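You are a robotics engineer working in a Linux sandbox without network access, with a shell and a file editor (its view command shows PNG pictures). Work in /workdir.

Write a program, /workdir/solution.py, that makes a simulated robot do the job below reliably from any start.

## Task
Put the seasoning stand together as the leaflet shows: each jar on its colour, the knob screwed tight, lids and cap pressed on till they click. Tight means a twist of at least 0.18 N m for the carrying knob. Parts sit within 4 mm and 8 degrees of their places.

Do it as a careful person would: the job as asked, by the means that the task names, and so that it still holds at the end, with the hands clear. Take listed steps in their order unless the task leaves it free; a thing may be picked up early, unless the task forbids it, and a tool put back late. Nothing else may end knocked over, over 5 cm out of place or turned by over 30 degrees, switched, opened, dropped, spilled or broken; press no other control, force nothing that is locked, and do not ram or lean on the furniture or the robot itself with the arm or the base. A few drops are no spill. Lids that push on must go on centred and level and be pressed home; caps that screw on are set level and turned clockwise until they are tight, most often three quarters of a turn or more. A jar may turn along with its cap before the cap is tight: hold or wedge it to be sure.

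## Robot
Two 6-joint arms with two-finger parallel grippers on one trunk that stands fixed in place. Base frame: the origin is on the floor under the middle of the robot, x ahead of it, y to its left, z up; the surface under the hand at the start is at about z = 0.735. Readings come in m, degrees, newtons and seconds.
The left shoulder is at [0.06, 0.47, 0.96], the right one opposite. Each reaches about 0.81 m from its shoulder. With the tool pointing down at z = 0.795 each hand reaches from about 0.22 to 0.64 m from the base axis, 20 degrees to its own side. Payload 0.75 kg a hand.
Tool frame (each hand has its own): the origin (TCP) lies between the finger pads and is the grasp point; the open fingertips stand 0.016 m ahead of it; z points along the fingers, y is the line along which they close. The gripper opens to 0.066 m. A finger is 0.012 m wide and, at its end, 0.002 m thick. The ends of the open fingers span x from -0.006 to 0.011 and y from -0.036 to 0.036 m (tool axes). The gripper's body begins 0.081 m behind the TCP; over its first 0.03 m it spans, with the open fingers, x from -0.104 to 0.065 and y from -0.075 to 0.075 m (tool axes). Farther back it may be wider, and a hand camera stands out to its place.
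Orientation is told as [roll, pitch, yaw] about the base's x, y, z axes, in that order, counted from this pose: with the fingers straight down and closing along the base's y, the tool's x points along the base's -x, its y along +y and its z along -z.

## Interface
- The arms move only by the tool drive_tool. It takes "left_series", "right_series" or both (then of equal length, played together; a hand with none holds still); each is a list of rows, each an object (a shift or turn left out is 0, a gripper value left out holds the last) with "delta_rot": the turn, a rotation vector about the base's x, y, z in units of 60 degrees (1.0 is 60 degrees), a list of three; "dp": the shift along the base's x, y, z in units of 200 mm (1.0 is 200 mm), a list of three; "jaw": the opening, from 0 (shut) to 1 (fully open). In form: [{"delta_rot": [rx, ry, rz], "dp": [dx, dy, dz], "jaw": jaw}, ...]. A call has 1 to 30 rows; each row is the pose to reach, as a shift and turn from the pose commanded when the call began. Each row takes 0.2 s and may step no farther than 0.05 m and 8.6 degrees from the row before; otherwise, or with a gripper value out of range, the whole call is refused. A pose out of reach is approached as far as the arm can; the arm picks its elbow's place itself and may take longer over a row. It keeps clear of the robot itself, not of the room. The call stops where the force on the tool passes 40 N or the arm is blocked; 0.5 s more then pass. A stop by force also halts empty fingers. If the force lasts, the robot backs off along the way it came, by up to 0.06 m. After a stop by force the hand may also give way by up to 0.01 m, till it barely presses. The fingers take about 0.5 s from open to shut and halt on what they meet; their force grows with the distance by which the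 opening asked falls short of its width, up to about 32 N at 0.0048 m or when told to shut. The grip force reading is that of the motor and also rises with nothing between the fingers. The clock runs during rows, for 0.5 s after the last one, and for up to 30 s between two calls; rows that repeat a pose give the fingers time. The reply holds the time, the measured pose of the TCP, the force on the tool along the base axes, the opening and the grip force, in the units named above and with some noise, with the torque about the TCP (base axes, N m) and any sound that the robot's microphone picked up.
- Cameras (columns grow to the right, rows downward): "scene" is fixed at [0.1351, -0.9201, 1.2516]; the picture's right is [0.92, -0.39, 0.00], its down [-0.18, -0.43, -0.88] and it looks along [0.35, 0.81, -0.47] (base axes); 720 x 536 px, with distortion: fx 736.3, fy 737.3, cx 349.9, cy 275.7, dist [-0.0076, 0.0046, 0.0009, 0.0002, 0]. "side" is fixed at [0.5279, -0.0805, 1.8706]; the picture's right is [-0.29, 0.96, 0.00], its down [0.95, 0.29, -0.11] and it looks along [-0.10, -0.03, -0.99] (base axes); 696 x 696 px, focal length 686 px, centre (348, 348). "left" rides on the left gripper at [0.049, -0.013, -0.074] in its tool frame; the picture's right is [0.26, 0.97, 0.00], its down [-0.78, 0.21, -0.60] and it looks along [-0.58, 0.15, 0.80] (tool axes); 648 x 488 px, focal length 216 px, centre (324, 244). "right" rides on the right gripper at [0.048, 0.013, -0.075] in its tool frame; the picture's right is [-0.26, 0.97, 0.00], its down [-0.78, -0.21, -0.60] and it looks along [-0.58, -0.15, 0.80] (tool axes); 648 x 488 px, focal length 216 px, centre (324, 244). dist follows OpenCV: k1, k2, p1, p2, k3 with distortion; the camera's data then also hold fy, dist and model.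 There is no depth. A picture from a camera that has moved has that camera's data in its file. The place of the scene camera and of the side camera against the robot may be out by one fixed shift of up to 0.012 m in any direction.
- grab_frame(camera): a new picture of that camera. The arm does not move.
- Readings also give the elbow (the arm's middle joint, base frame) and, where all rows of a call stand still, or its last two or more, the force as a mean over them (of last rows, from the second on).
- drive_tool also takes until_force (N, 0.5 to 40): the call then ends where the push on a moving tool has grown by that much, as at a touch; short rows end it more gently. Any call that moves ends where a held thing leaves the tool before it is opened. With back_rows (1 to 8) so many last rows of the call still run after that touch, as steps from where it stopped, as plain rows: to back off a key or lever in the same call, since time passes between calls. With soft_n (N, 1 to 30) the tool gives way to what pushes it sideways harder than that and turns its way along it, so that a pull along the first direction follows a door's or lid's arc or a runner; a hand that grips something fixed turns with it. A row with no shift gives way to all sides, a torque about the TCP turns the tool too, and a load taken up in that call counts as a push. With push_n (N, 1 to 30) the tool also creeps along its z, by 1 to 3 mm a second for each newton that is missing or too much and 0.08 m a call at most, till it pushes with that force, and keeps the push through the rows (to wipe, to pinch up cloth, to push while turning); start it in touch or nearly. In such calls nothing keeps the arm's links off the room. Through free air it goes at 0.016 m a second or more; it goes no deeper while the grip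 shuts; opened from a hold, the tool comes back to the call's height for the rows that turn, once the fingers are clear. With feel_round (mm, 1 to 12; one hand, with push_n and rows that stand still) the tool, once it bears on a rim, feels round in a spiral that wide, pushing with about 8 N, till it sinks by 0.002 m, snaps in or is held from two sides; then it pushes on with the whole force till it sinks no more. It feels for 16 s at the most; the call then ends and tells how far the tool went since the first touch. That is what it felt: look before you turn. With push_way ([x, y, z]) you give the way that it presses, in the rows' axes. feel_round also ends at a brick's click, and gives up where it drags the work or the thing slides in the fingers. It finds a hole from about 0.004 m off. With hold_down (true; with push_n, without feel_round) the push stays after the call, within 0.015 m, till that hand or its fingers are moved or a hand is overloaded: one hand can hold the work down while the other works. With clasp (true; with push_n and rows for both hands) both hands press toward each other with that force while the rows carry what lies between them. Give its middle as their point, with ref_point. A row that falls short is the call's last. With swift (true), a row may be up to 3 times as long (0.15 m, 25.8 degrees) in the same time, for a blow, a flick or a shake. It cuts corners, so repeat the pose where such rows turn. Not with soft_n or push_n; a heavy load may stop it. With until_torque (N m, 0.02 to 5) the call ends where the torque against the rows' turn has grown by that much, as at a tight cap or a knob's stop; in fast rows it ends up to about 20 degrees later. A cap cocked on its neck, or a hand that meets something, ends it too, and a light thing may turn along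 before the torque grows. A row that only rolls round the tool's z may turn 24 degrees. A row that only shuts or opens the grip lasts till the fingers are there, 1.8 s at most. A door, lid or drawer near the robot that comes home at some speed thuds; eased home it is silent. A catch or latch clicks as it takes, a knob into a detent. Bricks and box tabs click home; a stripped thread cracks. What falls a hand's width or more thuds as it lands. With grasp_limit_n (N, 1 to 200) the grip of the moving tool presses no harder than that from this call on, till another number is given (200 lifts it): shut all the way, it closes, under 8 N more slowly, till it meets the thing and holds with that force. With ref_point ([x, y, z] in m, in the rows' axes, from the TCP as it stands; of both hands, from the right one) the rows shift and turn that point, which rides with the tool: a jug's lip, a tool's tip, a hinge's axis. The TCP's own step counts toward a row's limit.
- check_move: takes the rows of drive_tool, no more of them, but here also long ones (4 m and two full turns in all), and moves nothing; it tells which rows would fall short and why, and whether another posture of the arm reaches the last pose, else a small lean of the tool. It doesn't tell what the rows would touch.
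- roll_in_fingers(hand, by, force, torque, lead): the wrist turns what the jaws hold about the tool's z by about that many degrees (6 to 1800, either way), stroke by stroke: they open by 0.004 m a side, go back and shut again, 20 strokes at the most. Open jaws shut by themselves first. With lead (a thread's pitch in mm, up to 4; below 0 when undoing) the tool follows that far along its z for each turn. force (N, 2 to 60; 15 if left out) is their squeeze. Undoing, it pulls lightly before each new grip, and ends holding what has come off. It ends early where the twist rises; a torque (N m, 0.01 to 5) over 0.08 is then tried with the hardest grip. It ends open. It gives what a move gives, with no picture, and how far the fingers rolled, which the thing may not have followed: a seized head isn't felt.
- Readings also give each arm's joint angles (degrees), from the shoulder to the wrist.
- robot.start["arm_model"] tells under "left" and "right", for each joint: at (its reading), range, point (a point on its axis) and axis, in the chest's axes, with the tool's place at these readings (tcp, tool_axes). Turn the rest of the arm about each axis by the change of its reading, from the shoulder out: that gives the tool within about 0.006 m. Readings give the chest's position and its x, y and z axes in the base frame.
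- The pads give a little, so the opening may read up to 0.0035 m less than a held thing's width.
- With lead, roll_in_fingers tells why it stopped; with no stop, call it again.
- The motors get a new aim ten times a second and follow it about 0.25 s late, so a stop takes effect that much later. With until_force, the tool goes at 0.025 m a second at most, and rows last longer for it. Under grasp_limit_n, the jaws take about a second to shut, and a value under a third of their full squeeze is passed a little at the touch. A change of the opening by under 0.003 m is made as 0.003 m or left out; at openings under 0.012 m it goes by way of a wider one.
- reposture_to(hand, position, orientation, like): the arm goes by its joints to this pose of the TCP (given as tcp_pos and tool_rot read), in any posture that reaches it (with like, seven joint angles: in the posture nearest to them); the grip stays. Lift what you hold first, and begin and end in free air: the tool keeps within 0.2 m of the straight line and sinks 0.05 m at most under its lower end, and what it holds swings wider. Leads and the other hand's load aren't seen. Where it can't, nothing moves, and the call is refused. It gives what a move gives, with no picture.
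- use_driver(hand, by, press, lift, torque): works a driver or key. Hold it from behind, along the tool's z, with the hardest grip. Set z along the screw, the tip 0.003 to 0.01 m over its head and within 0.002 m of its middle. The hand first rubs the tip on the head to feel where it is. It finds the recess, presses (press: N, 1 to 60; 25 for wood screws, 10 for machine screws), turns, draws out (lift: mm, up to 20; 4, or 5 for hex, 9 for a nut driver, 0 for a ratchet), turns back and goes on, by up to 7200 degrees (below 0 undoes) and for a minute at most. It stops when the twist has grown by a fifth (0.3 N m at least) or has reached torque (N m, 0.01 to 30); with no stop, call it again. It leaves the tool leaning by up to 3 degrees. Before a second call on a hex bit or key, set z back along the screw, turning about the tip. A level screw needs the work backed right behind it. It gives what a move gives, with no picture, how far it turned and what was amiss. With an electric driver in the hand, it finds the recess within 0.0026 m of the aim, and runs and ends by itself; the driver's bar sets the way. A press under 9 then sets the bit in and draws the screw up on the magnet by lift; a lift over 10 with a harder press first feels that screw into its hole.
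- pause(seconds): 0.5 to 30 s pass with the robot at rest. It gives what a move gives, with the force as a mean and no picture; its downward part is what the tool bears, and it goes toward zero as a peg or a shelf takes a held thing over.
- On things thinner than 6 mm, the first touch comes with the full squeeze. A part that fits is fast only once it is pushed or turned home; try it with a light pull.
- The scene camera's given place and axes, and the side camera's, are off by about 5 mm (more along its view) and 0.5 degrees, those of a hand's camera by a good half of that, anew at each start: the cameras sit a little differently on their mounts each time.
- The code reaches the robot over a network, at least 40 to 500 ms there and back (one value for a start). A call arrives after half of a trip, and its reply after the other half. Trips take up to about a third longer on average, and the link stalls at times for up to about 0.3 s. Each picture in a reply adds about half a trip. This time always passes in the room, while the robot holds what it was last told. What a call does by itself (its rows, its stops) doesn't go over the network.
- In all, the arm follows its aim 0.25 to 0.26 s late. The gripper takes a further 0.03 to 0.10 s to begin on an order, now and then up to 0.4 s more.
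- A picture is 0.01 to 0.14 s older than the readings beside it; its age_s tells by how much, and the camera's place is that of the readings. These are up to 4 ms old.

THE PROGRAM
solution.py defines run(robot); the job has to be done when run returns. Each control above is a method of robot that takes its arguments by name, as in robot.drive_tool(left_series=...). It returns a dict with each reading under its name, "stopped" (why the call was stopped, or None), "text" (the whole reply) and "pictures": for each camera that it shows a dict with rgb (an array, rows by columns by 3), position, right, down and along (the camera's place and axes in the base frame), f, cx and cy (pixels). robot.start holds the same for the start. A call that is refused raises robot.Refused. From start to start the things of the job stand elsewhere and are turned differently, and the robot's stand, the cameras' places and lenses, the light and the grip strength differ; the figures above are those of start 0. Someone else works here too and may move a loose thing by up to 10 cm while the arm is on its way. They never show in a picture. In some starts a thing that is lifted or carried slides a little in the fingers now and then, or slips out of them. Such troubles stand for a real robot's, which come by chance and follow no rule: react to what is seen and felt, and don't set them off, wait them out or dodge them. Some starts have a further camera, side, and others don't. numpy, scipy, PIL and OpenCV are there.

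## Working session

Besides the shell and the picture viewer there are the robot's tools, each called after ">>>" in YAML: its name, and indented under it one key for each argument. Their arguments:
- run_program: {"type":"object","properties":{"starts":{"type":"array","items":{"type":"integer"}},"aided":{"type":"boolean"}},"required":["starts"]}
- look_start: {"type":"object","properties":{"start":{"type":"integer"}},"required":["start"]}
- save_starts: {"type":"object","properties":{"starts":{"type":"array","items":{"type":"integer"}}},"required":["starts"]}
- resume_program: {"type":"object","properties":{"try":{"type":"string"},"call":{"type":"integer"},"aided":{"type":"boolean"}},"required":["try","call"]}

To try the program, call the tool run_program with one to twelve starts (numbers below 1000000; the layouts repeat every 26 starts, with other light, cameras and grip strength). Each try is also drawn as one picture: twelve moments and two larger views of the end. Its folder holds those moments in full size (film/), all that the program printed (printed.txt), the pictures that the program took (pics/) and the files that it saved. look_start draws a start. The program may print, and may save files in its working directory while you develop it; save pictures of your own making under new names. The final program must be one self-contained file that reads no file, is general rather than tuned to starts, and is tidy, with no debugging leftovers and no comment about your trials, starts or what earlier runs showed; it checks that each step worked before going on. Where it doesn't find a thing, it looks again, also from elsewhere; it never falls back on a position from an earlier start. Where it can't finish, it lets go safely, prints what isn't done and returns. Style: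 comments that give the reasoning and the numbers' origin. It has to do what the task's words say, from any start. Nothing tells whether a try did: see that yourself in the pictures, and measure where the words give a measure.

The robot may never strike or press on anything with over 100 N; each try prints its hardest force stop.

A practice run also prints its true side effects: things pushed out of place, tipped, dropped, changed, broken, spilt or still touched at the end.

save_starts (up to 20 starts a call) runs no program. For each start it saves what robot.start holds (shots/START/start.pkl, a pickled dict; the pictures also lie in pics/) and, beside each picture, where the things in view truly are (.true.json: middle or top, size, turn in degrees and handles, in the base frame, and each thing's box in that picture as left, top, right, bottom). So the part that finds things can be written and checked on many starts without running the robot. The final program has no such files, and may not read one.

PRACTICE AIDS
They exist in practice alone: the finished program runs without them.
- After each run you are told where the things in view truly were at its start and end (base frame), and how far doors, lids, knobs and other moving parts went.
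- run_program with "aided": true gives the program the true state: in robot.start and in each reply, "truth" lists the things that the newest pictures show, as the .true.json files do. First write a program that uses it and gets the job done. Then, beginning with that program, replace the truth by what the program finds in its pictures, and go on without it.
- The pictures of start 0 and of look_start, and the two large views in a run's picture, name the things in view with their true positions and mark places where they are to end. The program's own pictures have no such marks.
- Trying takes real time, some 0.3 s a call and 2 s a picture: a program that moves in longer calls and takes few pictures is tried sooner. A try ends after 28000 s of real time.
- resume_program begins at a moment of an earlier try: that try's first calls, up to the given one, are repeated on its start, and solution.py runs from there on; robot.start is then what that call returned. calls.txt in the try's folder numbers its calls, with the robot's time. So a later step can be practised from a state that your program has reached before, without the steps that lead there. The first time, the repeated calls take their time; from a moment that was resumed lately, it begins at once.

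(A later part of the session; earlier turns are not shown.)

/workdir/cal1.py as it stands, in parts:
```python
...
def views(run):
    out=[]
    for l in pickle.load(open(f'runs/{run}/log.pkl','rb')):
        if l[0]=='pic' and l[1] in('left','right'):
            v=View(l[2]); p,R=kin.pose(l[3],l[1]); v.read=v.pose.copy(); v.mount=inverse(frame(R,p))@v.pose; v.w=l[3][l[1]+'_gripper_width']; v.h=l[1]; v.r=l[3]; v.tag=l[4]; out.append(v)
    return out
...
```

```bash
cd /workdir && cat src/c_see.py dev.py kin.py exp.py lib0.py
```

```text
# ---------------------------------------------------------------- fitting edges

class View:
    """A picture, with the pose of its camera (columns: right, down, along) as far as it is known."""

    def __init__(self, picture):
        rgb = np.ascontiguousarray(picture["rgb"])
        self.f, self.centre = picture["f"], np.array([picture["cx"], picture["cy"]]) - 0.5
        axes = np.array([picture["right"], picture["down"], picture["along"]], float).T
        self.pose = frame(Rotation.from_matrix(axes).as_matrix(), picture["position"])
        self.rgb, self.size = rgb, np.array(rgb.shape[1::-1])
        self.smooth = cv2.GaussianBlur(rgb.astype(np.float32), (0, 0), 0.6)
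        self.cov = np.zeros((6, 6))

    @property
    def eye(self):
        return self.pose[:3, 3]

    def project(self, points):
        local = (points - self.eye) @ self.pose[:3, :3]
        return self.f * local[..., :2] / np.maximum(local[..., 2:], 1e-4) + self.centre

    def rays(self, pixels):
        flat = (np.asarray(pixels, float) - self.centre) / self.f
        return np.concatenate([flat, np.ones_like(flat[..., :1])], -1) @ self.pose[:3, :3].T

    def on_plane(self, pixels, height):
        rays = self.rays(pixels)
        return self.eye + rays * (height - self.eye[2]) / np.minimum(rays[..., 2:], -1e-6)

    def inside(self, pixels, margin=3):
        return np.all((pixels > margin) & (pixels < self.size - 1 - margin), axis=-1)

    def sample(self, image, pixels):
        pixels = pixels.astype(np.float32)
        return cv2.remap(image, pixels[..., 0], pixels[..., 1], cv2.INTER_LINEAR, borderMode=cv2.BORDER_REPLICATE)


def hidden(points, eye, solids, skin):
    """Which points lie behind one of the solids, a list of (shape, pose), each grown by skin."""
    out = np.zeros(len(points), bool)
    for shape, pose in solids:
        back = inverse(pose)
        out |= shape.blocks(apply(back, points), apply(back, eye), skin)
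    return out


def visible_edges(view, solids, covers, spacing=3.0, most=700):
    """Points and unit tangents on the edges of solids that the camera sees past the covers."""
    rows = []
    for shape, pose in solids:
        local = shape.edges(apply(inverse(pose), view.eye))
        rows.append(np.c_[apply(pose, local[:, :3]), local[:, 3:] @ pose[:3, :3].T])
    rows = np.vstack(rows)
    pixels = view.project(rows[:, :3])
    keep = view.inside(pixels)
    rows, pixels = rows[keep], pixels[keep]
    run = np.cumsum(np.linalg.norm(view.project(rows[:, :3] + rows[:, 3:]) - pixels, axis=1))
    if len(rows):
        rows = rows[np.diff(np.floor(run / max(spacing, run[-1] / (2 * most))), prepend=-1) > 0]
    rows = rows[~hidden(rows[:, :3], view.eye, solids, -0.3 * MM)]
    rows = rows[~hidden(rows[:, :3], view.eye, covers, 1.0 * MM)]
    return rows[:, :3], unit(rows[:, 3:])


class Profiles:
    """How strongly the picture shows an edge at each offset across each expected edge point."""
    STEP = 0.5

    def __init__(self, view, points, tangents, pivot, reach):
        self.pixels = view.project(points)
        along = unit(view.project(points + 1e-4 * tangents) - self.pixels)
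        self.normals = along[:, ::-1] * [1, -1]
        local = (points - view.eye) @ view.pose[:3, :3]
        pull = np.c_[self.normals, -(self.normals * local[:, :2]).sum(1) / local[:, 2]] * view.f / local[:, 2:]
        pull = pull @ view.pose[:3, :3].T
        self.rates = np.c_[pull, np.cross(points - pivot, pull)]  # pixels across the edge per unit of motion
        self.offsets = np.arange(-reach - 2, reach + 2.1, self.STEP)
        grid = self.pixels[:, None] + self.offsets[:, None] * self.normals[:, None]
        colour = sum(view.sample(view.smooth, grid + k * along[:, None]) for k in (-1.2, 0, 1.2)) / 3
        slope = ndimage.gaussian_filter1d(colour, 1.4, axis=1, order=1) / self.STEP
        # Contrast is judged against the local brightness, so that edges count alike in light and shade.
        # Its peak is found without that division, which would pull it to the darker side.
        self.size = np.linalg.norm(slope, axis=2)
        level = ndimage.uniform_filter1d(colour.mean(2), 9, axis=1) + 25
        self.strength = 1 - np.exp(-(self.size / level / 0.055) ** 2)
        middle = self.size[:, 1:-1]
        self.peaks = np.pad((middle >= self.size[:, :-2]) & (middle > self.size[:, 2:]), ((0, 0), (1, 1)))
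        bend = np.minimum(self.size[:, :-2] - 2 * middle + self.size[:, 2:], -1e-9)
        fine = np.pad(((self.size[:, :-2] - self.size[:, 2:]) / (2 * bend)).clip(-1, 1), ((0, 0), (1, 1)))
        self.places = self.offsets + fine * self.STEP

    def table(self, blur):
        """Closeness to a strong edge for every offset."""
        ticks = self.peaks * self.strength
        width = int(3 * blur / self.STEP)
        fall = -0.5 * (np.arange(-width, width + 1) * self.STEP / blur) ** 2
        return np.exp(ndimage.grey_dilation(np.log(ticks + 1e-3), structure=fall[None], mode="constant", cval=-7))

    def search(self, mean, cov, rng, tries=600):
        """The motion that lays most points on edges: random tries, narrowed round the best ones."""
        weight = np.linalg.inv(cov + 1e-14 * np.eye(6))
        base = np.arange(len(self.rates))[:, None] * len(self.offsets)
        best, scatter = mean[None], cov
        for _ in range(7):
            sigma = np.sqrt(np.median(np.einsum("ij,jk,ik->i", self.rates, scatter, self.rates)))
            table = self.table(np.clip(0.35 * sigma, 0.8, 4)).ravel()
            steps = best[rng.integers(len(best), size=tries)]
            steps = np.vstack([best, steps + rng.multivariate_normal(np.zeros(6), scatter, tries, method="eigh")])
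            index = ((self.rates @ steps.T - self.offsets[0]) / self.STEP + 0.5).astype(int)
            score = table[base + index.clip(0, len(self.offsets) - 1)].sum(0)
            score -= 0.004 * len(base) * np.einsum("ij,jk,ik->i", steps - mean, weight, steps - mean)
            best = steps[np.argsort(-score)[:12]]
            scatter = 0.3 * scatter + 0.15 * np.cov(best.T)
            if sigma < 0.8:
                break
        return best[0]

    def solve(self, step, mean, cov):
        """Robust least squares on the nearest edges; gives the motion, its covariance and each point's match."""
        weight = np.linalg.inv(cov + 1e-14 * np.eye(6))
        rows = np.arange(len(self.rates))
        for width in (1.6, 1.2, 0.9, 0.7, 0.7, 0.7):
            miss = self.places - (self.rates @ step)[:, None]
            liking = self.peaks * self.strength * np.exp(-0.5 * (miss / (1.4 * width)) ** 2)
            pick = liking.argmax(1)
            match = liking[rows, pick]
            # Neighbouring points share their errors, so each counts as if it were good to 1 px only.
            normal = (self.rates.T * match) @ self.rates + weight
            step = np.linalg.solve(normal, self.rates.T @ (match * self.places[rows, pick]) + weight @ mean)
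        return step, np.linalg.inv(normal), match


def fit(view, solids, covers, cov, pivot, rng, start=None):
    """The rigid motion (about pivot, with prior cov) that lays the solids' edges on the picture's.

    Gives the motion, its covariance, the share of the edge points that found an edge, and their number.
    """
    motion = np.eye(4) if start is None else start
    left, match = cov, np.zeros(0)
    for lap in range(3):
        points, tangents = visible_edges(view, [(s, motion @ p) for s, p in solids], covers)
        if len(points) < 8:
            return np.eye(4), cov, 0.0, 0
        here = apply(motion, pivot)
        mean = np.r_[pivot - here, -turn_of(motion[:3, :3])]
        if lap == 0:
            rates = Profiles(view, points, tangents, here, 0).rates
            sigma = np.sqrt(np.percentile(np.einsum("ij,jk,ik->i", rates, cov, rates), 80))
        reach = np.clip(3 * sigma * (1, 0.3, 0)[lap], 3, 45).round()
        profiles = Profiles(view, points, tangents, here, reach)
        step = profiles.search(mean, cov, rng) if lap == 0 and sigma > 1 else np.zeros(6)
        step, left, match = profiles.solve(step, mean, cov)
        motion = nudge(step, here) @ motion
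    return motion, left, match.mean(), len(match)
import pickle,sys,glob
for f in sorted(glob.glob('/workdir/src/[a-y]_*.py')): exec(compile(open(f).read(),f,'exec'))
np.set_printoptions(linewidth=200,suppress=True,precision=2)
import numpy as np, pickle, time
from scipy.spatial.transform import Rotation as Rot
R0=np.diag([-1.,1,-1])
SH={'left':np.array([0.06,0.47,0.96]),'right':np.array([0.06,-0.47,0.96])}
LU,AU,LF,LT=0.30594,np.arctan2(0.06,0.3),0.3,0.1997
LO=np.radians([-175,-104,2,-175,-105,-175]);HI=np.radians([175,70,178,175,126,175])
def Rz(a): c,s=np.cos(a),np.sin(a); return np.array([[c,-s,0],[s,c,0],[0,0,1.]])
def Ry(a): c,s=np.cos(a),np.sin(a); return np.array([[c,0,s],[0,1.,0],[-s,0,c]])
def Rx(a): c,s=np.cos(a),np.sin(a); return np.array([[1.,0,0],[0,c,-s],[0,s,c]])
def fk(h,q,jac=False):
    A=Rz(q[0]); e=SH[h]+LU*(A@Ry(q[1]+AU))[:,2]; B=A@Ry(q[1]+q[2]); w=e+LF*B[:,2]
    C=B@Rz(q[3]); R=C@Ry(q[4])@Rz(q[5]); p=w+LT*R[:,2]
    if not jac: return p,R
    ax=np.array([[0,0,1.],A[:,1],A[:,1],B[:,2],C[:,1],R[:,2]]); o=np.array([SH[h],SH[h],e,w,w,w])
    return p,R,np.vstack([np.cross(ax,p-o).T,ax.T])
def ik(h,p,R):
    d=p-LT*R[:,2]-SH[h]; r=np.hypot(d[0],d[1]); L=np.hypot(r,d[2])
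    c=(L*L-LU*LU-LF*LF)/(2*LU*LF)
    if abs(c)>1: return None
    b=np.arccos(c); a=np.arctan2(r,d[2])-np.arctan2(LF*np.sin(b),LU+LF*c)
    q1=np.arctan2(d[1],d[0]); M=(Rz(q1)@Ry(a+b)).T@R
    return np.array([q1,a-AU,b+AU,np.arctan2(M[1,2],M[0,2]),np.arccos(np.clip(M[2,2],-1,1)),np.arctan2(M[2,1],-M[2,0])])
def pose(r,h):
    return np.array(r[h+'_tcp_pos']), Rot.from_euler('xyz',r[h+'_tool_rot'],degrees=True).as_matrix()@R0
def joints(r,h):
    q=np.radians(np.array(r[h+'_joint angles'])[[0,1,3,4,5,6]])
    return q*([-1,1,1,-1,1,-1] if h=='left' else 1)
def tool(az,tilt,roll=0):
    return Rz(np.radians(az))@Ry(np.radians(180-tilt))@Rz(np.radians(roll))
class Arm:
    def __init__(s,robot,h,log):
        s.robot,s.h,s.log=robot,h,log; s.r=robot.start; s.q=ik(h,*pose(s.r,h)); s.jaw=1.0
    def goq(s,qs,jaw=None,n=None,hold=0,**kw):
        if jaw is not None: s.jaw=jaw
        qs=np.atleast_2d(qs); path=[]; q0=s.q
        for q in qs:
            assert np.all(q>LO)and np.all(q<HI),np.degrees(q)
            m=n or 1
            while True:
                P=[fk(s.h,q0+(q-q0)*i/m) for i in range(m+1)]
                if all(np.linalg.norm(a[0]-b[0])<0.04 and Rot.from_matrix(a[1]@b[1].T).magnitude()<np.radians(8) for a,b in zip(P,P[1:])): break
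                m+=1
            path+=[q0+(q-q0)*i/m for i in range(1,m+1)]; q0=q
        path+=[path[-1]]*hold
        while path:
            ch,path=path[:30],path[30:]
            p0,Rc=fk(s.h,s.q); rows=[]
            for q in ch:
                p,R=fk(s.h,q); rows.append({'dp':[float(x) for x in (p-p0)/0.2],'delta_rot':[float(x) for x in Rot.from_matrix(R@Rc.T).as_rotvec(degrees=True)/60],'jaw':float(s.jaw)})
            s.r=s.robot.drive_tool(**{s.h+'_series':rows},**kw); s.q=ch[-1]
            s.log.append(('move',s.h,s.q.copy(),{k:v for k,v in s.r.items() if k!='pictures'}))
            if s.r['stopped']: print('STOP',s.r['stopped'])
    def go(s,p,R,**kw):
        q=ik(s.h,np.array(p,float),R); assert q is not None,p
        s.goq(q,**kw)
    def pic(s,c=None,tag=''):
        c=c or s.h
        g=s.robot.grab_frame(camera=c); s.log.append(('pic',c,g['pictures'][c],{k:v for k,v in s.r.items() if k!='pictures'},tag))
def run(robot):
    log=[]; h='right'
    a=Arm(robot,h,log); b=Arm(robot,'left',[]); b.go([0.3,0.45,1.0],tool(0,0))
    a.go([0.44,-0.07,0.95],tool(40,10)); a.go([0.44,-0.07,0.88],tool(40,10)); q0=a.q.copy()
    def mark(t): log.append(('mark',t))
    for j in range(6):
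        mark(f'step{j}'); e=np.eye(6)[j]*np.radians(1)
        for d in list(np.arange(1,15)*0.15)+list(2.1-np.arange(1,23)*0.15): a.goq(q0+d*e)
        a.goq(q0)
    rng=np.random.default_rng(0)
    for amp,n in ((1.5,8),(1.5,16),(2.5,12)):
        mark(f'dither{amp},{n}')
        for k in range(8):
            q=q0+np.radians(rng.uniform(-1,1,6))
            a.goq([q+np.radians(amp*(1-i/n)*(-1)**i)*np.array([0.4,1,-1.2,0.6,0.6,0.6]) for i in range(n+1)])
    pickle.dump(log,open('log.pkl','wb'))
import pickle, cv2, numpy as np, json,glob
def load(s): return pickle.load(open(f'/workdir/shots/{s}/start.pkl','rb'))
def truth(s):
    T={}
    for f in glob.glob(f'/workdir/shots/{s}/pics/*.true.json'):
        for t in json.load(open(f))['things']:
            T[(t['name'],tuple(t['centre']))]=t
    return [T[k] for k in sorted(T)]
def proj(p,X):
    d=np.asarray(X,float)-p['position']
    x=d@p['right'];y=d@p['down'];z=d@p['along']
    x=x/z;y=y/z
    if 'dist' in p:
        k1,k2,p1,p2,k3=p['dist'];r=x*x+y*y;g=1+k1*r+k2*r*r+k3*r**3
        x,y=x*g+2*p1*x*y+p2*(r+2*x*x),y*g+p1*(r+2*y*y)+2*p2*x*y
    return np.stack([p['f']*x+p['cx'],p.get('fy',p['f'])*y+p['cy']],-1)
def ortho(p,z,x0=0.25,x1=0.8,y0=-0.6,y1=0.6,res=0.001):
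    xs=np.arange(x1,x0,-res);ys=np.arange(y1,y0,-res)
    X=np.stack(list(np.meshgrid(xs,ys,indexing='ij'))+[np.full((len(xs),len(ys)),z)],-1)
    uv=proj(p,X).astype(np.float32)
    return cv2.remap(np.ascontiguousarray(p['rgb'][...,::-1]),uv[...,0],uv[...,1],cv2.INTER_CUBIC)
```

View /workdir/start0/pics/000_scene.png

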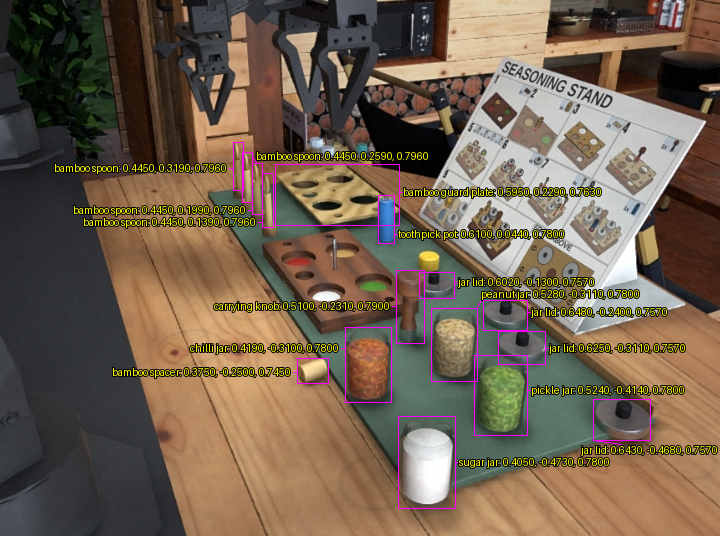

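View /workdir/v/o0.png

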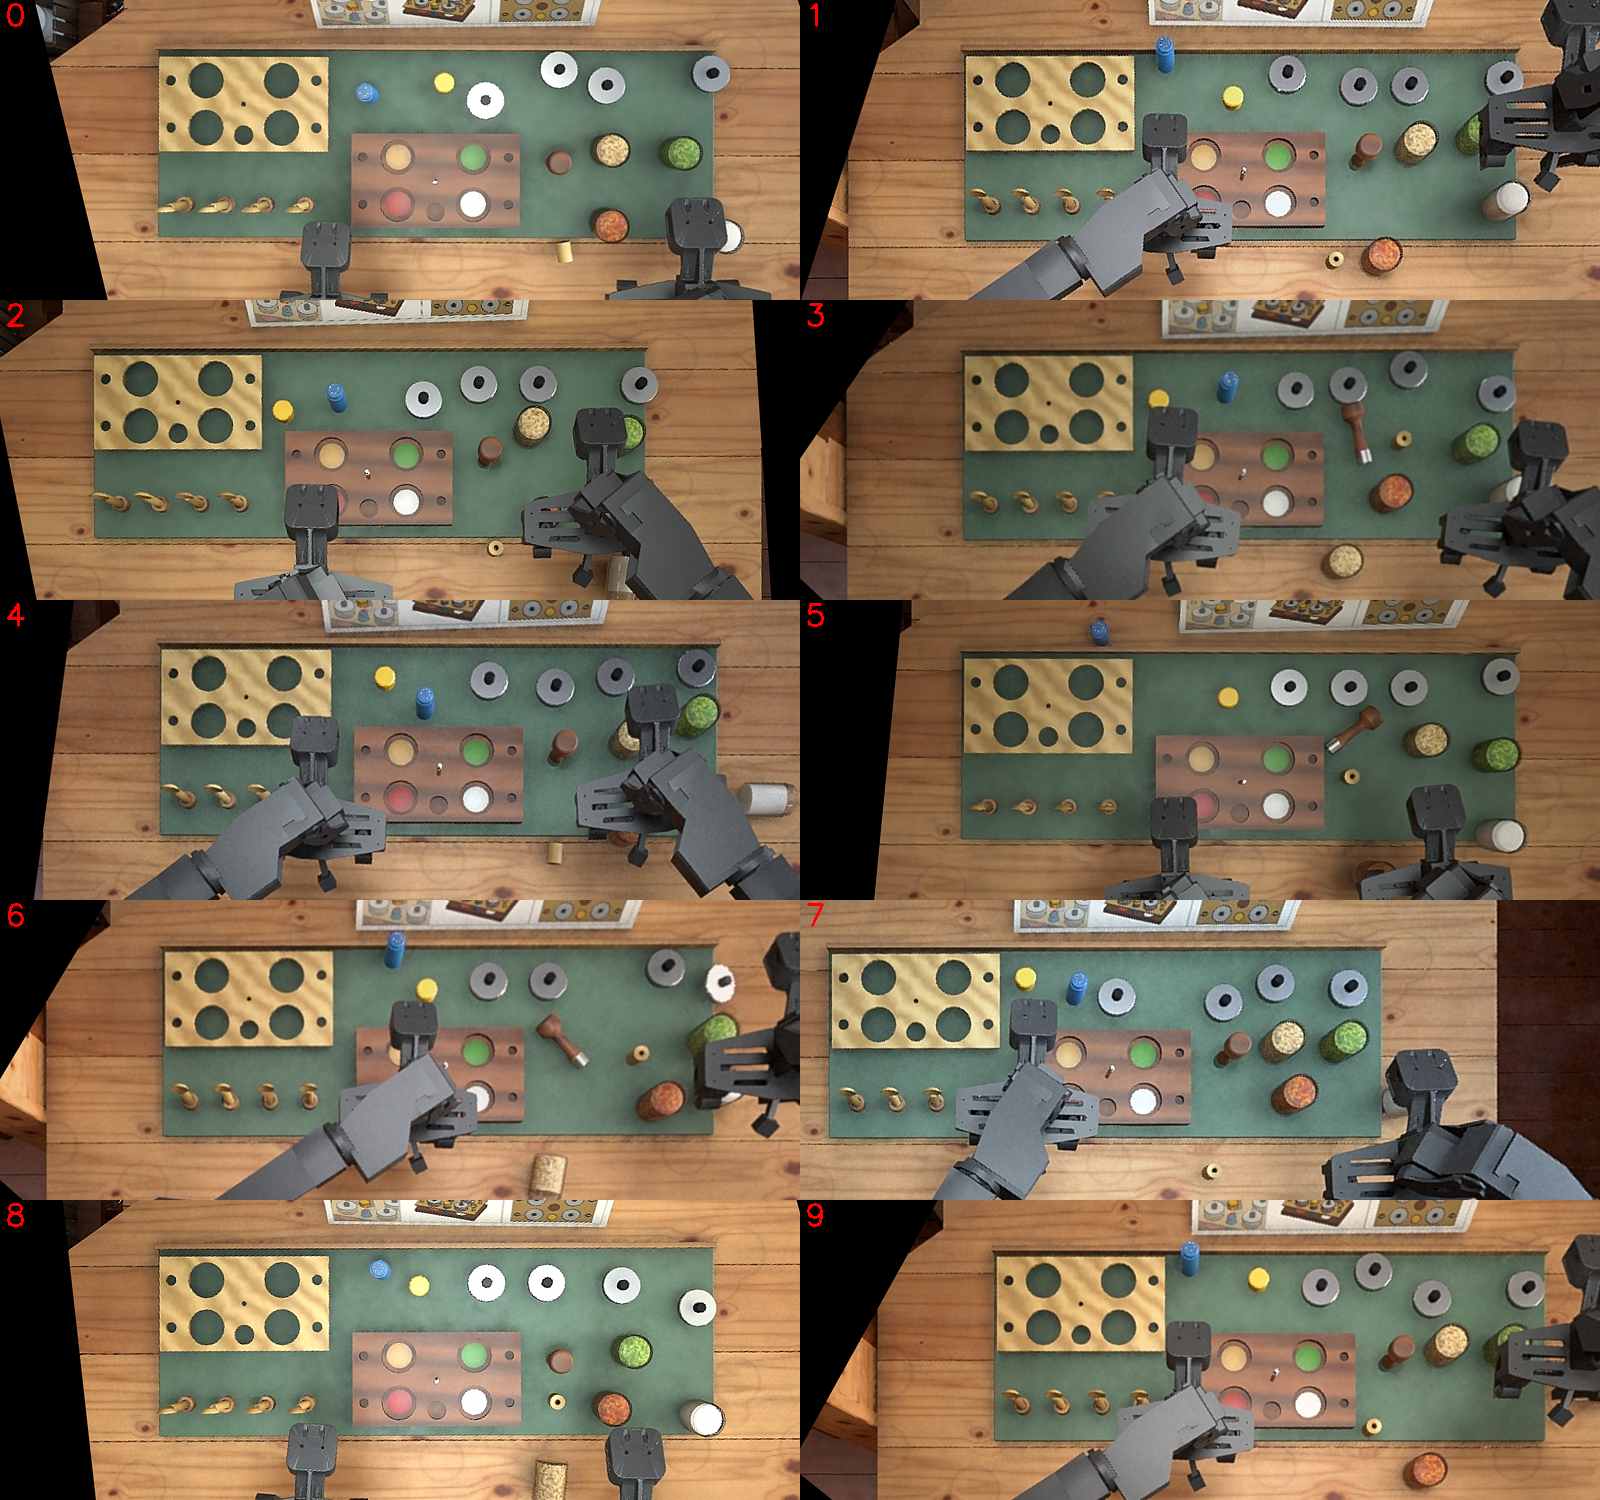

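```bash
cd /workdir && cat cal1.py f3.py ba.py e1.py e2.py; ls runs/005_start0 runs/005_start0/pics runs/006_start0/pics; cat shots/0/pics/*side.true.json | head -c 2500
```

```text
from dev import *
import kin
def mk(v):
    H=[(sx*v['wx'],sy*v['wy']) for sx in(-1,1) for sy in (-1,1)]; S=[(sx*v['sx'],sy*v['sy']) for sx in(-1,1) for sy in (-1,1)]
    base=Slab([-v['bx'],-v['by'],0],[v['bx'],v['by'],v['bh']],[(x,y,v['wr'],v['wf']) for x,y in H]+[(x,y,v['sr'],v['sf']) for x,y in S]+[(v['px'],0,v['pr'],v['pf'])],[(x,y,v['dr'],v['df']) for x,y in H])
    mat=Slab([v['mx0'],v['my0'],-10],[v['mx1'],v['my1'],0],foot=False)
    plate=Slab([-70,-125,0],[70,125,5],[(x,y,v['Wr'],0) for x,y in H]+[(x,y,v['Sr'],0) for x,y in S]+[(v['px'],0,v['Pr'],0),(0,0,v['Cr'],0)])
    stud=Lathe([(v['tr'],v['bh']),(v['tr'],v['th'])],[(v['tr'],v['th'])])
    B=shift(v['X']*MM,v['Y']*MM,0.745)
    return [(base,B),(mat,B),(stud,B),(plate,shift(0.595,0.229,v['pz']*MM))]
V=dict(wx=35,wy=56,sx=35,sy=110,bx=70,by=125,bh=14,wr=26,wf=7,sr=7.5,sf=3,px=-46,pr=14,pf=7,dr=20,df=7.3,mx0=-88,mx1=192,my0=-415,my1=415,Wr=26.5,Sr=7.5,Pr=14.5,Cr=4,tr=3,th=60,X=480,Y=-61,pz=761)
def fingers(w):
    out=[]
    for s in (-1,1):
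        out.append(Hull([(x*sx,s*(w/2/MM+y),z) for x,y0,y1,z in ((7,0,3,17),(31,2,26,-48),(24,4,26,-75)) for y in (y0,y1) for sx in(-1,1)]))
    return out
def draw(view,solids,covers,k=2,im=None,col=(255,0,255)):
    if im is None: im=cv2.resize(view.rgb[...,::-1],None,fx=k,fy=k,interpolation=cv2.INTER_CUBIC)
    P,T=visible_edges(view,solids,covers,most=2000)
    for u in (view.project(P)+0.5)*k-0.5: cv2.circle(im,(int(u[0]*16),int(u[1]*16)),12,col,-1,cv2.LINE_AA,4)
    return im
def views(run):
    out=[]
    for l in pickle.load(open(f'runs/{run}/log.pkl','rb')):
        if l[0]=='pic' and l[1] in('left','right'):
            v=View(l[2]); p,R=kin.pose(l[3],l[1]); v.read=v.pose.copy(); v.mount=inverse(frame(R,p))@v.pose; v.w=l[3][l[1]+'_gripper_width']; v.h=l[1]; v.r=l[3]; v.tag=l[4]; out.append(v)
    return out
def covers(v): 
    T=v.pose@inverse(v.mount); return [(f,T) for f in fingers(v.w)]
if __name__=='__main__':
    import time
    rng=np.random.default_rng(0)
    VS=views('005_start0'); S=mk(V); ims=[]
    for v in VS[:6]+VS[40:43]:
        t=time.time()
        for k in (1,0.3):
            m,c,q,n=fit(v,S,covers(v),spread(8*MM*k,3*DEG*k),v.eye.copy(),rng); v.pose=inverse(m)@v.pose
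        d=difference(v.pose,v.read); print(round(q,2),n,d[:3]/MM,d[3:]/DEG,round(time.time()-t,2))
        ims.append(draw(v,S,covers(v),1)[:330])
    cv2.imwrite('v/a.png',np.vstack([np.hstack(ims[i:i+3]) for i in (0,3,6)]))
from cal1 import *
import kin,lib0
F=dict(tnx=10.9,tz=10,tfx=0.8,tfz=9.6,y0=0.0,k=0.103,fx=-23.5,ax=3.8,az=-7.1,bx=-15.4,bz=-61.1,kx=12.1,oy=1.0,ox=18.7,oy2=27,okx=19.5)
def flines(F,w):
    def P(x,z,d=0): return np.array([x,w/2/MM+F['y0']+F['k']*(10-z)+d,z])
    L=[(P(F['tnx'],F['tz']),P(F['tfx'],F['tfz']),10),(P(F['tfx'],F['tfz']),P(F['fx'],-54),50),(P(F['tnx'],F['tz'],F['oy']),np.array([F['ox'],w/2/MM+F['oy2'],-38.6]),40),
       (P(F['ax'],F['az']),P(F['bx'],F['bz']),30),(P(F['ax'],F['az']),P(F['kx'],-48.8),30),(P(F['bx'],F['bz']),P(15,F['bz']),25),(P(F['tnx'],F['tz']),P(F['okx'],-42),20)]
    R=np.vstack([np.c_[a+np.outer((np.arange(n)+1)/(n+1),b-a),np.tile(b-a,(n,1))] for a,b,n in L])*MM
    return np.vstack([R,R*[1,-1,1,1,-1,1]])
class Wire:
    def __init__(s,r): s.r=r
    def edges(s,e): return s.r
    def blocks(s,p,e,k): return np.zeros(len(p),bool)
if __name__=='__main__':
    rng=np.random.default_rng(0); G=[]
    for s in sorted(int(x.split('/')[-1]) for x in glob.glob('shots/*')):
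        d=lib0.load(s)
        for h in('left','right'):
            v=View(d['pictures'][h]); p,R=kin.pose(d,h); v.pose=inverse(frame(R,p))@v.pose; v.nom=v.pose.copy(); v.w=d[h+'_gripper_width']; v.h=h; v.s=s; g=[v]
            if s in(0,8,20):
                for u in views(f'005_start{s}'):
                    if u.h==h and u.tag=='rand' and u.w>0.03: u.pose=v.pose; g.append(u)
            G.append(g)
    for g in G:
        v=g[0]
        for k in (1,0.3):
            m,c,q,n=fit(v,[(Wire(flines(F,v.w)),np.eye(4))],[],spread(3*MM*k,0.4*DEG),v.eye.copy(),rng); v.pose=inverse(m)@v.pose
        v.q=q
    print(np.percentile([g[0].q for g in G],[0,10,50,90]))
    free=list(F)
    for lap in range(14):
        N=np.eye(len(F))*0.1; b=np.zeros(len(F)); keep=[]; qq=[]
        for g in G:
            W=np.linalg.inv(spread(2.5*MM,0.3*DEG)); A=W.copy(); a=W@difference(g[0].pose,g[0].nom); Bm=0
            for v in g:
                v.pose=g[0].pose; E=flines(F,v.w); i=v.inside(v.project(E[:,:3])); pr=Profiles(v,E[i,:3],unit(E[i,3:]),v.eye,8)
                Jp=np.array([((flines({**F,k:F[k]+1e-4},v.w)-E)[i,:3]/1e-4*pr.rates[:,:3]).sum(1) for k in free]).T
                lk=pr.peaks*pr.strength*np.exp(-0.5*(pr.places/max(1,4*0.8**lap))**2); pk=lk.argmax(1); r=np.arange(len(pk)); w=lk[r,pk]; y=pr.places[r,pk]; qq.append((w.mean(),np.sqrt((w*y*y).sum()/w.sum())))
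                A+=(pr.rates.T*w)@pr.rates; Bm=Bm+(pr.rates.T*w)@Jp; a+=pr.rates.T@(w*y); N+=(Jp.T*w)@Jp; b+=Jp.T@(w*y)
            Ai=np.linalg.inv(A); N-=Bm.T@Ai@Bm; b-=Bm.T@Ai@a; keep.append((g[0],Ai,Bm,a))
        x=np.linalg.solve(N,b)
        for k,d in zip(free,x): F[k]+=d
        for v,Ai,Bm,a in keep: v.pose=inverse(nudge(Ai@(a-Bm@x),v.eye))@v.pose
    print(np.mean(qq,0),{k:round(float(v),3) for k,v in F.items()})
    for h in('left','right'):
        D=np.array([difference(g[0].pose,g[0].nom) for g in G if g[0].h==h])/np.r_[[MM]*3,[DEG]*3]; print(h,D.mean(0),D.std(0),np.abs(D).max(0))
        print('  nominal',np.mean([g[0].nom[:3,3] for g in G if g[0].h==h],0)/MM,np.std([g[0].nom[:3,3] for g in G if g[0].h==h],0)/MM,np.std([g[0].pose[:3,3] for g in G if g[0].h==h],0)/MM)
    cv2.imwrite('v/a.png',np.vstack([np.hstack([draw(G[i][0],[(Wire(flines(F,G[i][0].w)),np.eye(4))],[],1)[140:] for i in r]) for r in((2,3),(8,9))]))
from cal1 import *
def all_edges(v,S):
    rows=[]
    for shape,pose in S:
        l=shape.edges(apply(inverse(pose),v.eye)); rows.append(np.c_[apply(pose,l[:,:3]),l[:,3:]@pose[:3,:3].T])
    return np.vstack(rows)
def ba(VS,mk,V,free,laps=6,cam=True,extra=lambda v:[],w0=2.0,wmin=0.7,lens=False,cv=covers):
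    for lap in range(laps):
        S=mk(V); dS=[mk({**V,k:V[k]+1e-5}) for k in free]; n=len(free)+4
        N=np.eye(n)*0.05; b=np.zeros(n); keep=[]; res=[]
        if not lens: N[-4:,-4:]+=np.eye(4)*1e9
        width=max(wmin,w0*0.75**lap)
        for v in VS:
            E=all_edges(v,S); px=v.project(E[:,:3]); idx=np.flatnonzero(v.inside(px))
            if len(idx)<5: continue
            run=np.cumsum(np.linalg.norm(v.project(E[idx,:3]+E[idx,3:])-px[idx],axis=1)); idx=idx[np.diff(np.floor(run/2.5),prepend=-1)>0]
            idx=idx[~hidden(E[idx,:3],v.eye,S,-0.3*MM)]; idx=idx[~hidden(E[idx,:3],v.eye,cv(v)+extra(v),1*MM)]
            if len(idx)<5: continue
            pr=Profiles(v,E[idx,:3],unit(E[idx,3:]),v.eye,6)
            Jp=[]
            for s in dS:
                E2=all_edges(v,s)
                Jp.append(((E2[idx,:3]-E[idx,:3])/1e-5*pr.rates[:,:3]).sum(1) if len(E2)==len(E) else np.zeros(len(idx)))
            d=pr.pixels-v.centre
            Jp+=[(d*pr.normals).sum(1)/v.f,pr.normals[:,0],pr.normals[:,1],(d*pr.normals).sum(1)*(d**2).sum(1)/v.f**2*0.01]
            Jp=np.array(Jp).T
            lk=pr.peaks*pr.strength*np.exp(-0.5*(pr.places/(1.4*width))**2); pk=lk.argmax(1); r=np.arange(len(idx)); w=lk[r,pk]; y=pr.places[r,pk]
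            res.append((w.mean(),np.sqrt((w*y*y).sum()/w.sum())))
            A=(pr.rates.T*w)@pr.rates+np.linalg.inv(spread(10*MM,3*DEG))*(1 if cam else 1e12); Bm=(pr.rates.T*w)@Jp; a=pr.rates.T@(w*y); Ai=np.linalg.inv(A)
            N+=(Jp.T*w)@Jp-Bm.T@Ai@Bm; b+=Jp.T@(w*y)-Bm.T@Ai@a; keep.append((v,Ai,Bm,a))
        x=np.linalg.solve(N,b)
        for k,d in zip(free,x): V[k]+=d
        for v,Ai,Bm,a in keep:
            v.pose=inverse(nudge(Ai@(a-Bm@x),v.eye))@v.pose; v.f+=x[-4]; v.centre=v.centre+x[-3:-1]
    print(np.mean(res,0),len(res),'lens',VS[0].f,VS[0].centre,x[-1]); sd=np.sqrt(np.diag(np.linalg.inv(N)))
    print(' '.join(f'{k}={V[k]:.2f}({s:.2f})' for k,s in zip(free,sd)))
    return V
def locate(VS,S,rng):
    for v in VS:
        for k in (1,0.3):
            m,c,q,n=fit(v,S,covers(v),spread(8*MM*k,3*DEG*k),v.eye.copy(),rng); v.pose=inverse(m)@v.pose
        v.q,v.n,v.cov=q,n,c
if __name__=='__main__':
    rng=np.random.default_rng(0)
    VS=[v for r in ('005_start0','005_start8','005_start20') for v in views(r) if v.tag=='rand']
    free=[k for k in V if k not in('pz',)]
    for it in range(2):
        locate(VS,mk(V),rng); print(np.percentile([v.q for v in VS],[5,25,50,75]))
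        V=ba([v for v in VS if v.q>0.5],mk,V,free,laps=8)
    pickle.dump(V,open('V.pkl','wb'))
    for h in('left','right'): ba([v for v in VS[:44] if v.q>0.5 and v.h==h],mk,dict(V),[],laps=4,w0=0.8,lens=True)
from ba import *
import f3,kin
F={'tnx': 8.397, 'tz': 15.384, 'tfx': -1.518, 'tfz': 15.437, 'y0': 0.518, 'k': 0.102, 'fx': -26.488, 'ax': 2.23, 'az': -2.224, 'bx': -17.09, 'bz': -56.213, 'kx': 11.674, 'oy': 1.739, 'ox': 19.282, 'oy2': 26.1, 'okx': 20.024}
rng=np.random.default_rng(0); V=pickle.load(open('V.pkl','rb')); D={}
for s in (0,8,20):
    VS=views(f'005_start{s}'); locate(VS,mk(V),rng)
    for h in('right','left'):
        U=[v for v in VS if v.h==h]; ms=[]
        for v in U:
            if v.w<0.06: continue
            keep=v.pose; v.pose=v.mount.copy()
            for k in (1,0.3):
                m,c,q,n=fit(v,[(f3.Wire(f3.flines(F,v.w)),np.eye(4))],[],spread(3*MM*k,0.2*DEG),v.eye.copy(),rng); v.pose=inverse(m)@v.pose
            ms.append(difference(v.pose,U[0].mount)); v.pose=keep
        ms=np.array(ms); print(s,h,'mount',np.median(ms,0)/np.r_[[MM]*3,[DEG]*3],ms.std(0)/np.r_[[MM]*3,[DEG]*3])
        M=nudge(np.median(ms,0),U[0].mount[:3,3])@U[0].mount
        D[s,h]=[(v.tag,kin.ik(h,*kin.pose(v.r,h)),v.pose@inverse(M),v.cov,v.r) for v in U]
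pickle.dump(D,open('E.pkl','wb'))
from dev import *
import kin
D=pickle.load(open('E.pkl','rb')); SC=np.r_[[MM]*3,[DEG]*3]
for (s,h),L in D.items():
    X=[];Y=[];Z=[]
    for tag,q,T,cov,r in L:
        p,R,J=kin.fk(h,q,1); d=difference(T,frame(R,p)); X.append(q); Y.append(np.linalg.solve(J,d)); Z.append(d)
    X,Y,Z=map(np.array,(X,Y,Z)); print(s,h,'cart',Z[:22].mean(0)/SC,Z[:22].std(0)/SC,'\n   joint',Y[:22].mean(0)/DEG,Y[:22].std(0)/DEG)
    if (s,h)==(8,'right'): print(np.c_[X/DEG,Y/DEG,Z/SC].round(1))
runs/005_start0:
calls.txt
film
film.png
log.pkl
pics
printed.txt
solution.py

runs/005_start0/pics:
000_left.json
000_left.png
000_right.json
000_right.png
000_scene.json
000_scene.png
000_side.json
000_side.png
003_side.json
003_side.png
004_scene.json
004_scene.png
006_right.json
006_right.png
009_right.json
009_right.png
011_right.json
011_right.png
013_right.json
013_right.png
016_right.json
016_right.png
018_right.json
018_right.png
020_right.json
020_right.png
023_right.json
023_right.png
025_right.json
025_right.png
028_right.json
028_right.png
030_right.json
030_right.png
032_right.json
032_right.png
035_right.json
035_right.png
037_right.json
037_right.png
039_right.json
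039_right.png
042_right.json
042_right.png
044_right.json
044_right.png
046_right.json
046_right.png
049_right.json
049_right.png
051_right.json
051_right.png
053_right.json
053_right.png
056_right.json
056_right.png
058_right.json
058_right.png
060_right.json
060_right.png
062_right.json
062_right.png
064_right.json
064_right.png
067_right.json
067_right.png
069_right.json
069_right.png
071_right.json
071_right.png
073_right.json
073_right.png
075_right.json
075_right.png
078_right.json
078_right.png
080_right.json
080_right.png
082_right.json
082_right.png
084_right.json
084_right.png
086_right.json
086_right.png
089_right.json
089_right.png
091_right.json
091_right.png
093_right.json
093_right.png
096_right.json
096_right.png
100_left.json
100_left.png
102_left.json
102_left.png
104_left.json
104_left.png
107_left.json
107_left.png
109_left.json
109_left.png
111_left.json
111_left.png
114_left.json
114_left.png
116_left.json
116_left.png
118_left.json
118_left.png
121_left.json
121_left.png
123_left.json
123_left.png
125_left.json
125_left.png
127_left.json
127_left.png
130_left.json
130_left.png
132_left.json
132_left.png
135_left.json
135_left.png
137_left.json
137_left.png
139_left.json
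139_left.png
142_left.json
142_left.png
144_left.json
144_left.png
146_left.json
146_left.png
148_left.json
148_left.png
151_left.json
151_left.png
153_left.json
153_left.png
155_left.json
155_left.png
157_left.json
157_left.png
159_left.json
159_left.png
161_left.json
161_left.png
163_left.json
163_left.png
166_left.json
166_left.png
168_left.json
168_left.png
170_left.json
170_left.png
172_left.json
172_left.png
174_left.json
174_left.png
176_left.json
176_left.png
178_left.json
178_left.png
181_left.json
181_left.png
183_left.json
183_left.png
185_left.json
185_left.png
188_left.json
188_left.png

runs/006_start0/pics:
000_left.json
000_left.png
000_right.json
000_right.png
000_scene.json
000_scene.png
000_side.json
000_side.png
004_scene.json
004_scene.png
006_scene.json
006_scene.png
008_scene.json
008_scene.png
012_scene.json
012_scene.png
014_scene.json
014_scene.png
016_scene.json
016_scene.png
020_scene.json
020_scene.png
024_right.json
024_right.png
026_right.json
026_right.png
028_right.json
028_right.png
031_right.json
031_right.png
033_right.json
033_right.png
035_right.json
035_right.png
037_right.json
037_right.png
040_right.json
040_right.png
042_right.json
042_right.png
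046_left.json
046_left.png
048_left.json
048_left.png
051_left.json
051_left.png
053_left.json
053_left.png
055_left.json
055_left.png
057_left.json
057_left.png
060_left.json
060_left.png
{"time_s": 0.0, "things": [{"name": "bamboo spacer", "centre": [0.375, -0.25, 0.745], "size": [0.022, 0.022, 0.03], "yaw": -82.0, "tilt": 90, "foot_top_z": [0.731, 0.76], "box": [272, 291, 287, 312]}, {"name": "bamboo guard plate", "centre": [0.595, 0.229, 0.763], "size": [0.25, 0.14, 0.005], "yaw": -90.0, "tilt": 0, "foot_top_z": [0.761, 0.766], "box": [438, 453, 615, 587]}, {"name": "chilli jar", "centre": [0.419, -0.31, 0.78], "size": [0.05, 0.05, 0.07], "yaw": -52.0, "tilt": 0, "foot_top_z": [0.745, 0.815], "box": [214, 295, 252, 331]}, {"name": "sugar jar", "centre": [0.405, -0.473, 0.78], "size": [0.05, 0.05, 0.07], "yaw": 106.0, "tilt": 0, "foot_top_z": [0.745, 0.815], "box": [118, 256, 145, 288]}, {"name": "peanut jar", "centre": [0.528, -0.311, 0.78], "size": [0.05, 0.05, 0.07], "yaw": -90.0, "tilt": 0, "foot_top_z": [0.745, 0.815], "box": [192, 361, 230, 394]}, {"name": "pickle jar", "centre": [0.524, -0.414, 0.78], "size": [0.05, 0.05, 0.07], "yaw": -74.0, "tilt": 0, "foot_top_z": [0.745, 0.815], "box": [129, 339, 171, 374]}, {"name": "bamboo spoon", "centre": [0.445, 0.319, 0.796], "size": [0.026, 0.012, 0.103], "yaw": -90.0, "tilt": 0, "foot_top_z": [0.745, 0.848], "box": [601, 440, 633, 449]}, {"name": "bamboo spoon", "centre": [0.445, 0.259, 0.796], "size": [0.026, 0.012, 0.103], "yaw": -90.0, "tilt": 0, "foot_top_z": [0.745, 0.848], "box": [565, 429, 594, 437]}, {"name": "bamboo spoon", "centre": [0.445, 0.199, 0.796], "size": [0.026, 0.012, 0.103], "yaw": -90.0, "tilt": 0, "foot_top_z": [0.745, 0.848], "box": [529, 417, 555, 426]}, {"name": "bamboo spoon", "centre": [0.445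, 0.139, 0.796], "size": [0.026, 0.012, 0.103], "yaw": -90.0, "tilt": 0, "foot_top_z": [0.745, 0.848], "box": [493, 406, 517, 415]}, {"name": "toothpick pot", "centre": [0.61, 0.044, 0.78], "size": [0.026, 0.025, 0.07], "yaw": -162.0, "tilt": 0, "foot_top_z": [0.745, 0.815], "box": [402, 484, 422, 505]}, {"name": "carrying knob", "centre": [0.51, -0.231, 0.79], "size": [0.034, 0.034, 0.09], "yaw": -90.0, "tilt": 0, "foot_top_z": [0.745, 0.835], "box": [248, 369, 272, 392]}, {"name": "jar lid", "centre": [0.602, -0.13, 0.757], "size": [0.056, 0.056, 0.025], "yaw": -179.0, "tilt": 0, "foot_top_z": [0.745, 0.77], "box": [290, 438, 325, 474]}, {"name": "jar lid", "centre": [0.648, -0.24, 0.757], "size": [0.056, 0.056, 0.025], "yaw": -89.0, "tilt": 0, "foot_top_z": [0.745, 0.77], "box": [216, 446, 251, 482]}, {"name": "jar lid", "centre": [0.625, -0.311, 0.757], "size": [0.056
```

```bash
cd /workdir && export OMP_NUM_THREADS=1 OPENBLAS_NUM_THREADS=1 && cat runs/006_start0/solution.py | tail -22; python -c "
from cal1 import *
VS=views('006_start0')
ims=[v.rgb[...,::-1] for v in VS]
print(len(ims),[v.tag for v in VS])
cv2.imwrite('v/a.png',np.vstack([np.hstack(ims[i:i+3]) for i in (0,3,6)]))
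ims=ims[9:]+[0*ims[0]]*9
cv2.imwrite('v/b.png',np.vstack([np.hstack(ims[i:i+3]) for i in (0,3,6)]))
"
```

```text
def run(robot):
    log=[]
    A={h:Arm(robot,h,log) for h in('left','right')}
    A['left'].go([0.3,0.45,1.0],tool(0,0))
    c=robot.start['pictures']['scene']; a=A['right']
    z=c['down']/np.linalg.norm(c['down']); y=c['right']-z*(z@c['right']); y/=np.linalg.norm(y); R=np.array([np.cross(y,z),y,z]).T
    p=c['position']+0.5*c['along']+0.10*z
    for jaw in (1,0):
      for roll in ((-90,-45,0,90,135) if jaw else (90,0)):
        q=ik('right',p,R@Rz(np.radians(roll))); print(np.degrees(q))
        if abs(q[5])>3: continue
        a.goq(q,jaw=jaw,hold=2); a.pic('scene',str(roll))
    a.go([0.3,-0.45,1.0],tool(0,0),jaw=1)
    # close views of leaflet and parts
    a.go([0.60,-0.22,0.9],tool(15,25)); a.pic()
    for p,az,t in (([0.46,-0.25,0.865],0,0),([0.45,-0.23,0.85],20,30),([0.56,-0.16,0.81],30,25),([0.60,-0.10,0.80],35,35),([0.56,-0.16,0.86],30,25),([0.40,-0.31,0.86],0,0),([0.36,-0.25,0.80],0,0),([0.36,-0.25,0.87],0,0)):
        a.go(p,tool(az,t),hold=1); a.pic()
    a.go([0.3,-0.45,1.0],tool(0,0),jaw=1)
    a=A['left']
    for p,az,t in (([0.42,0.23,0.89],0,0),([0.39,0.2,0.87],0,25),([0.39,0.2,0.87],-45,25),([0.42,0.2,0.91],-30,25),([0.5,0.15,0.9],-30,25),([0.58,0.07,0.85],-35,35),([0.5,0.15,0.9],-30,25)):
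        a.go(p,tool(az,t),hold=1); a.pic()
    pickle.dump(log,open('log.pkl','wb'))
16 ['', '', '', '', '', '', '', '', '', '', '', '', '', '', '', '']
```

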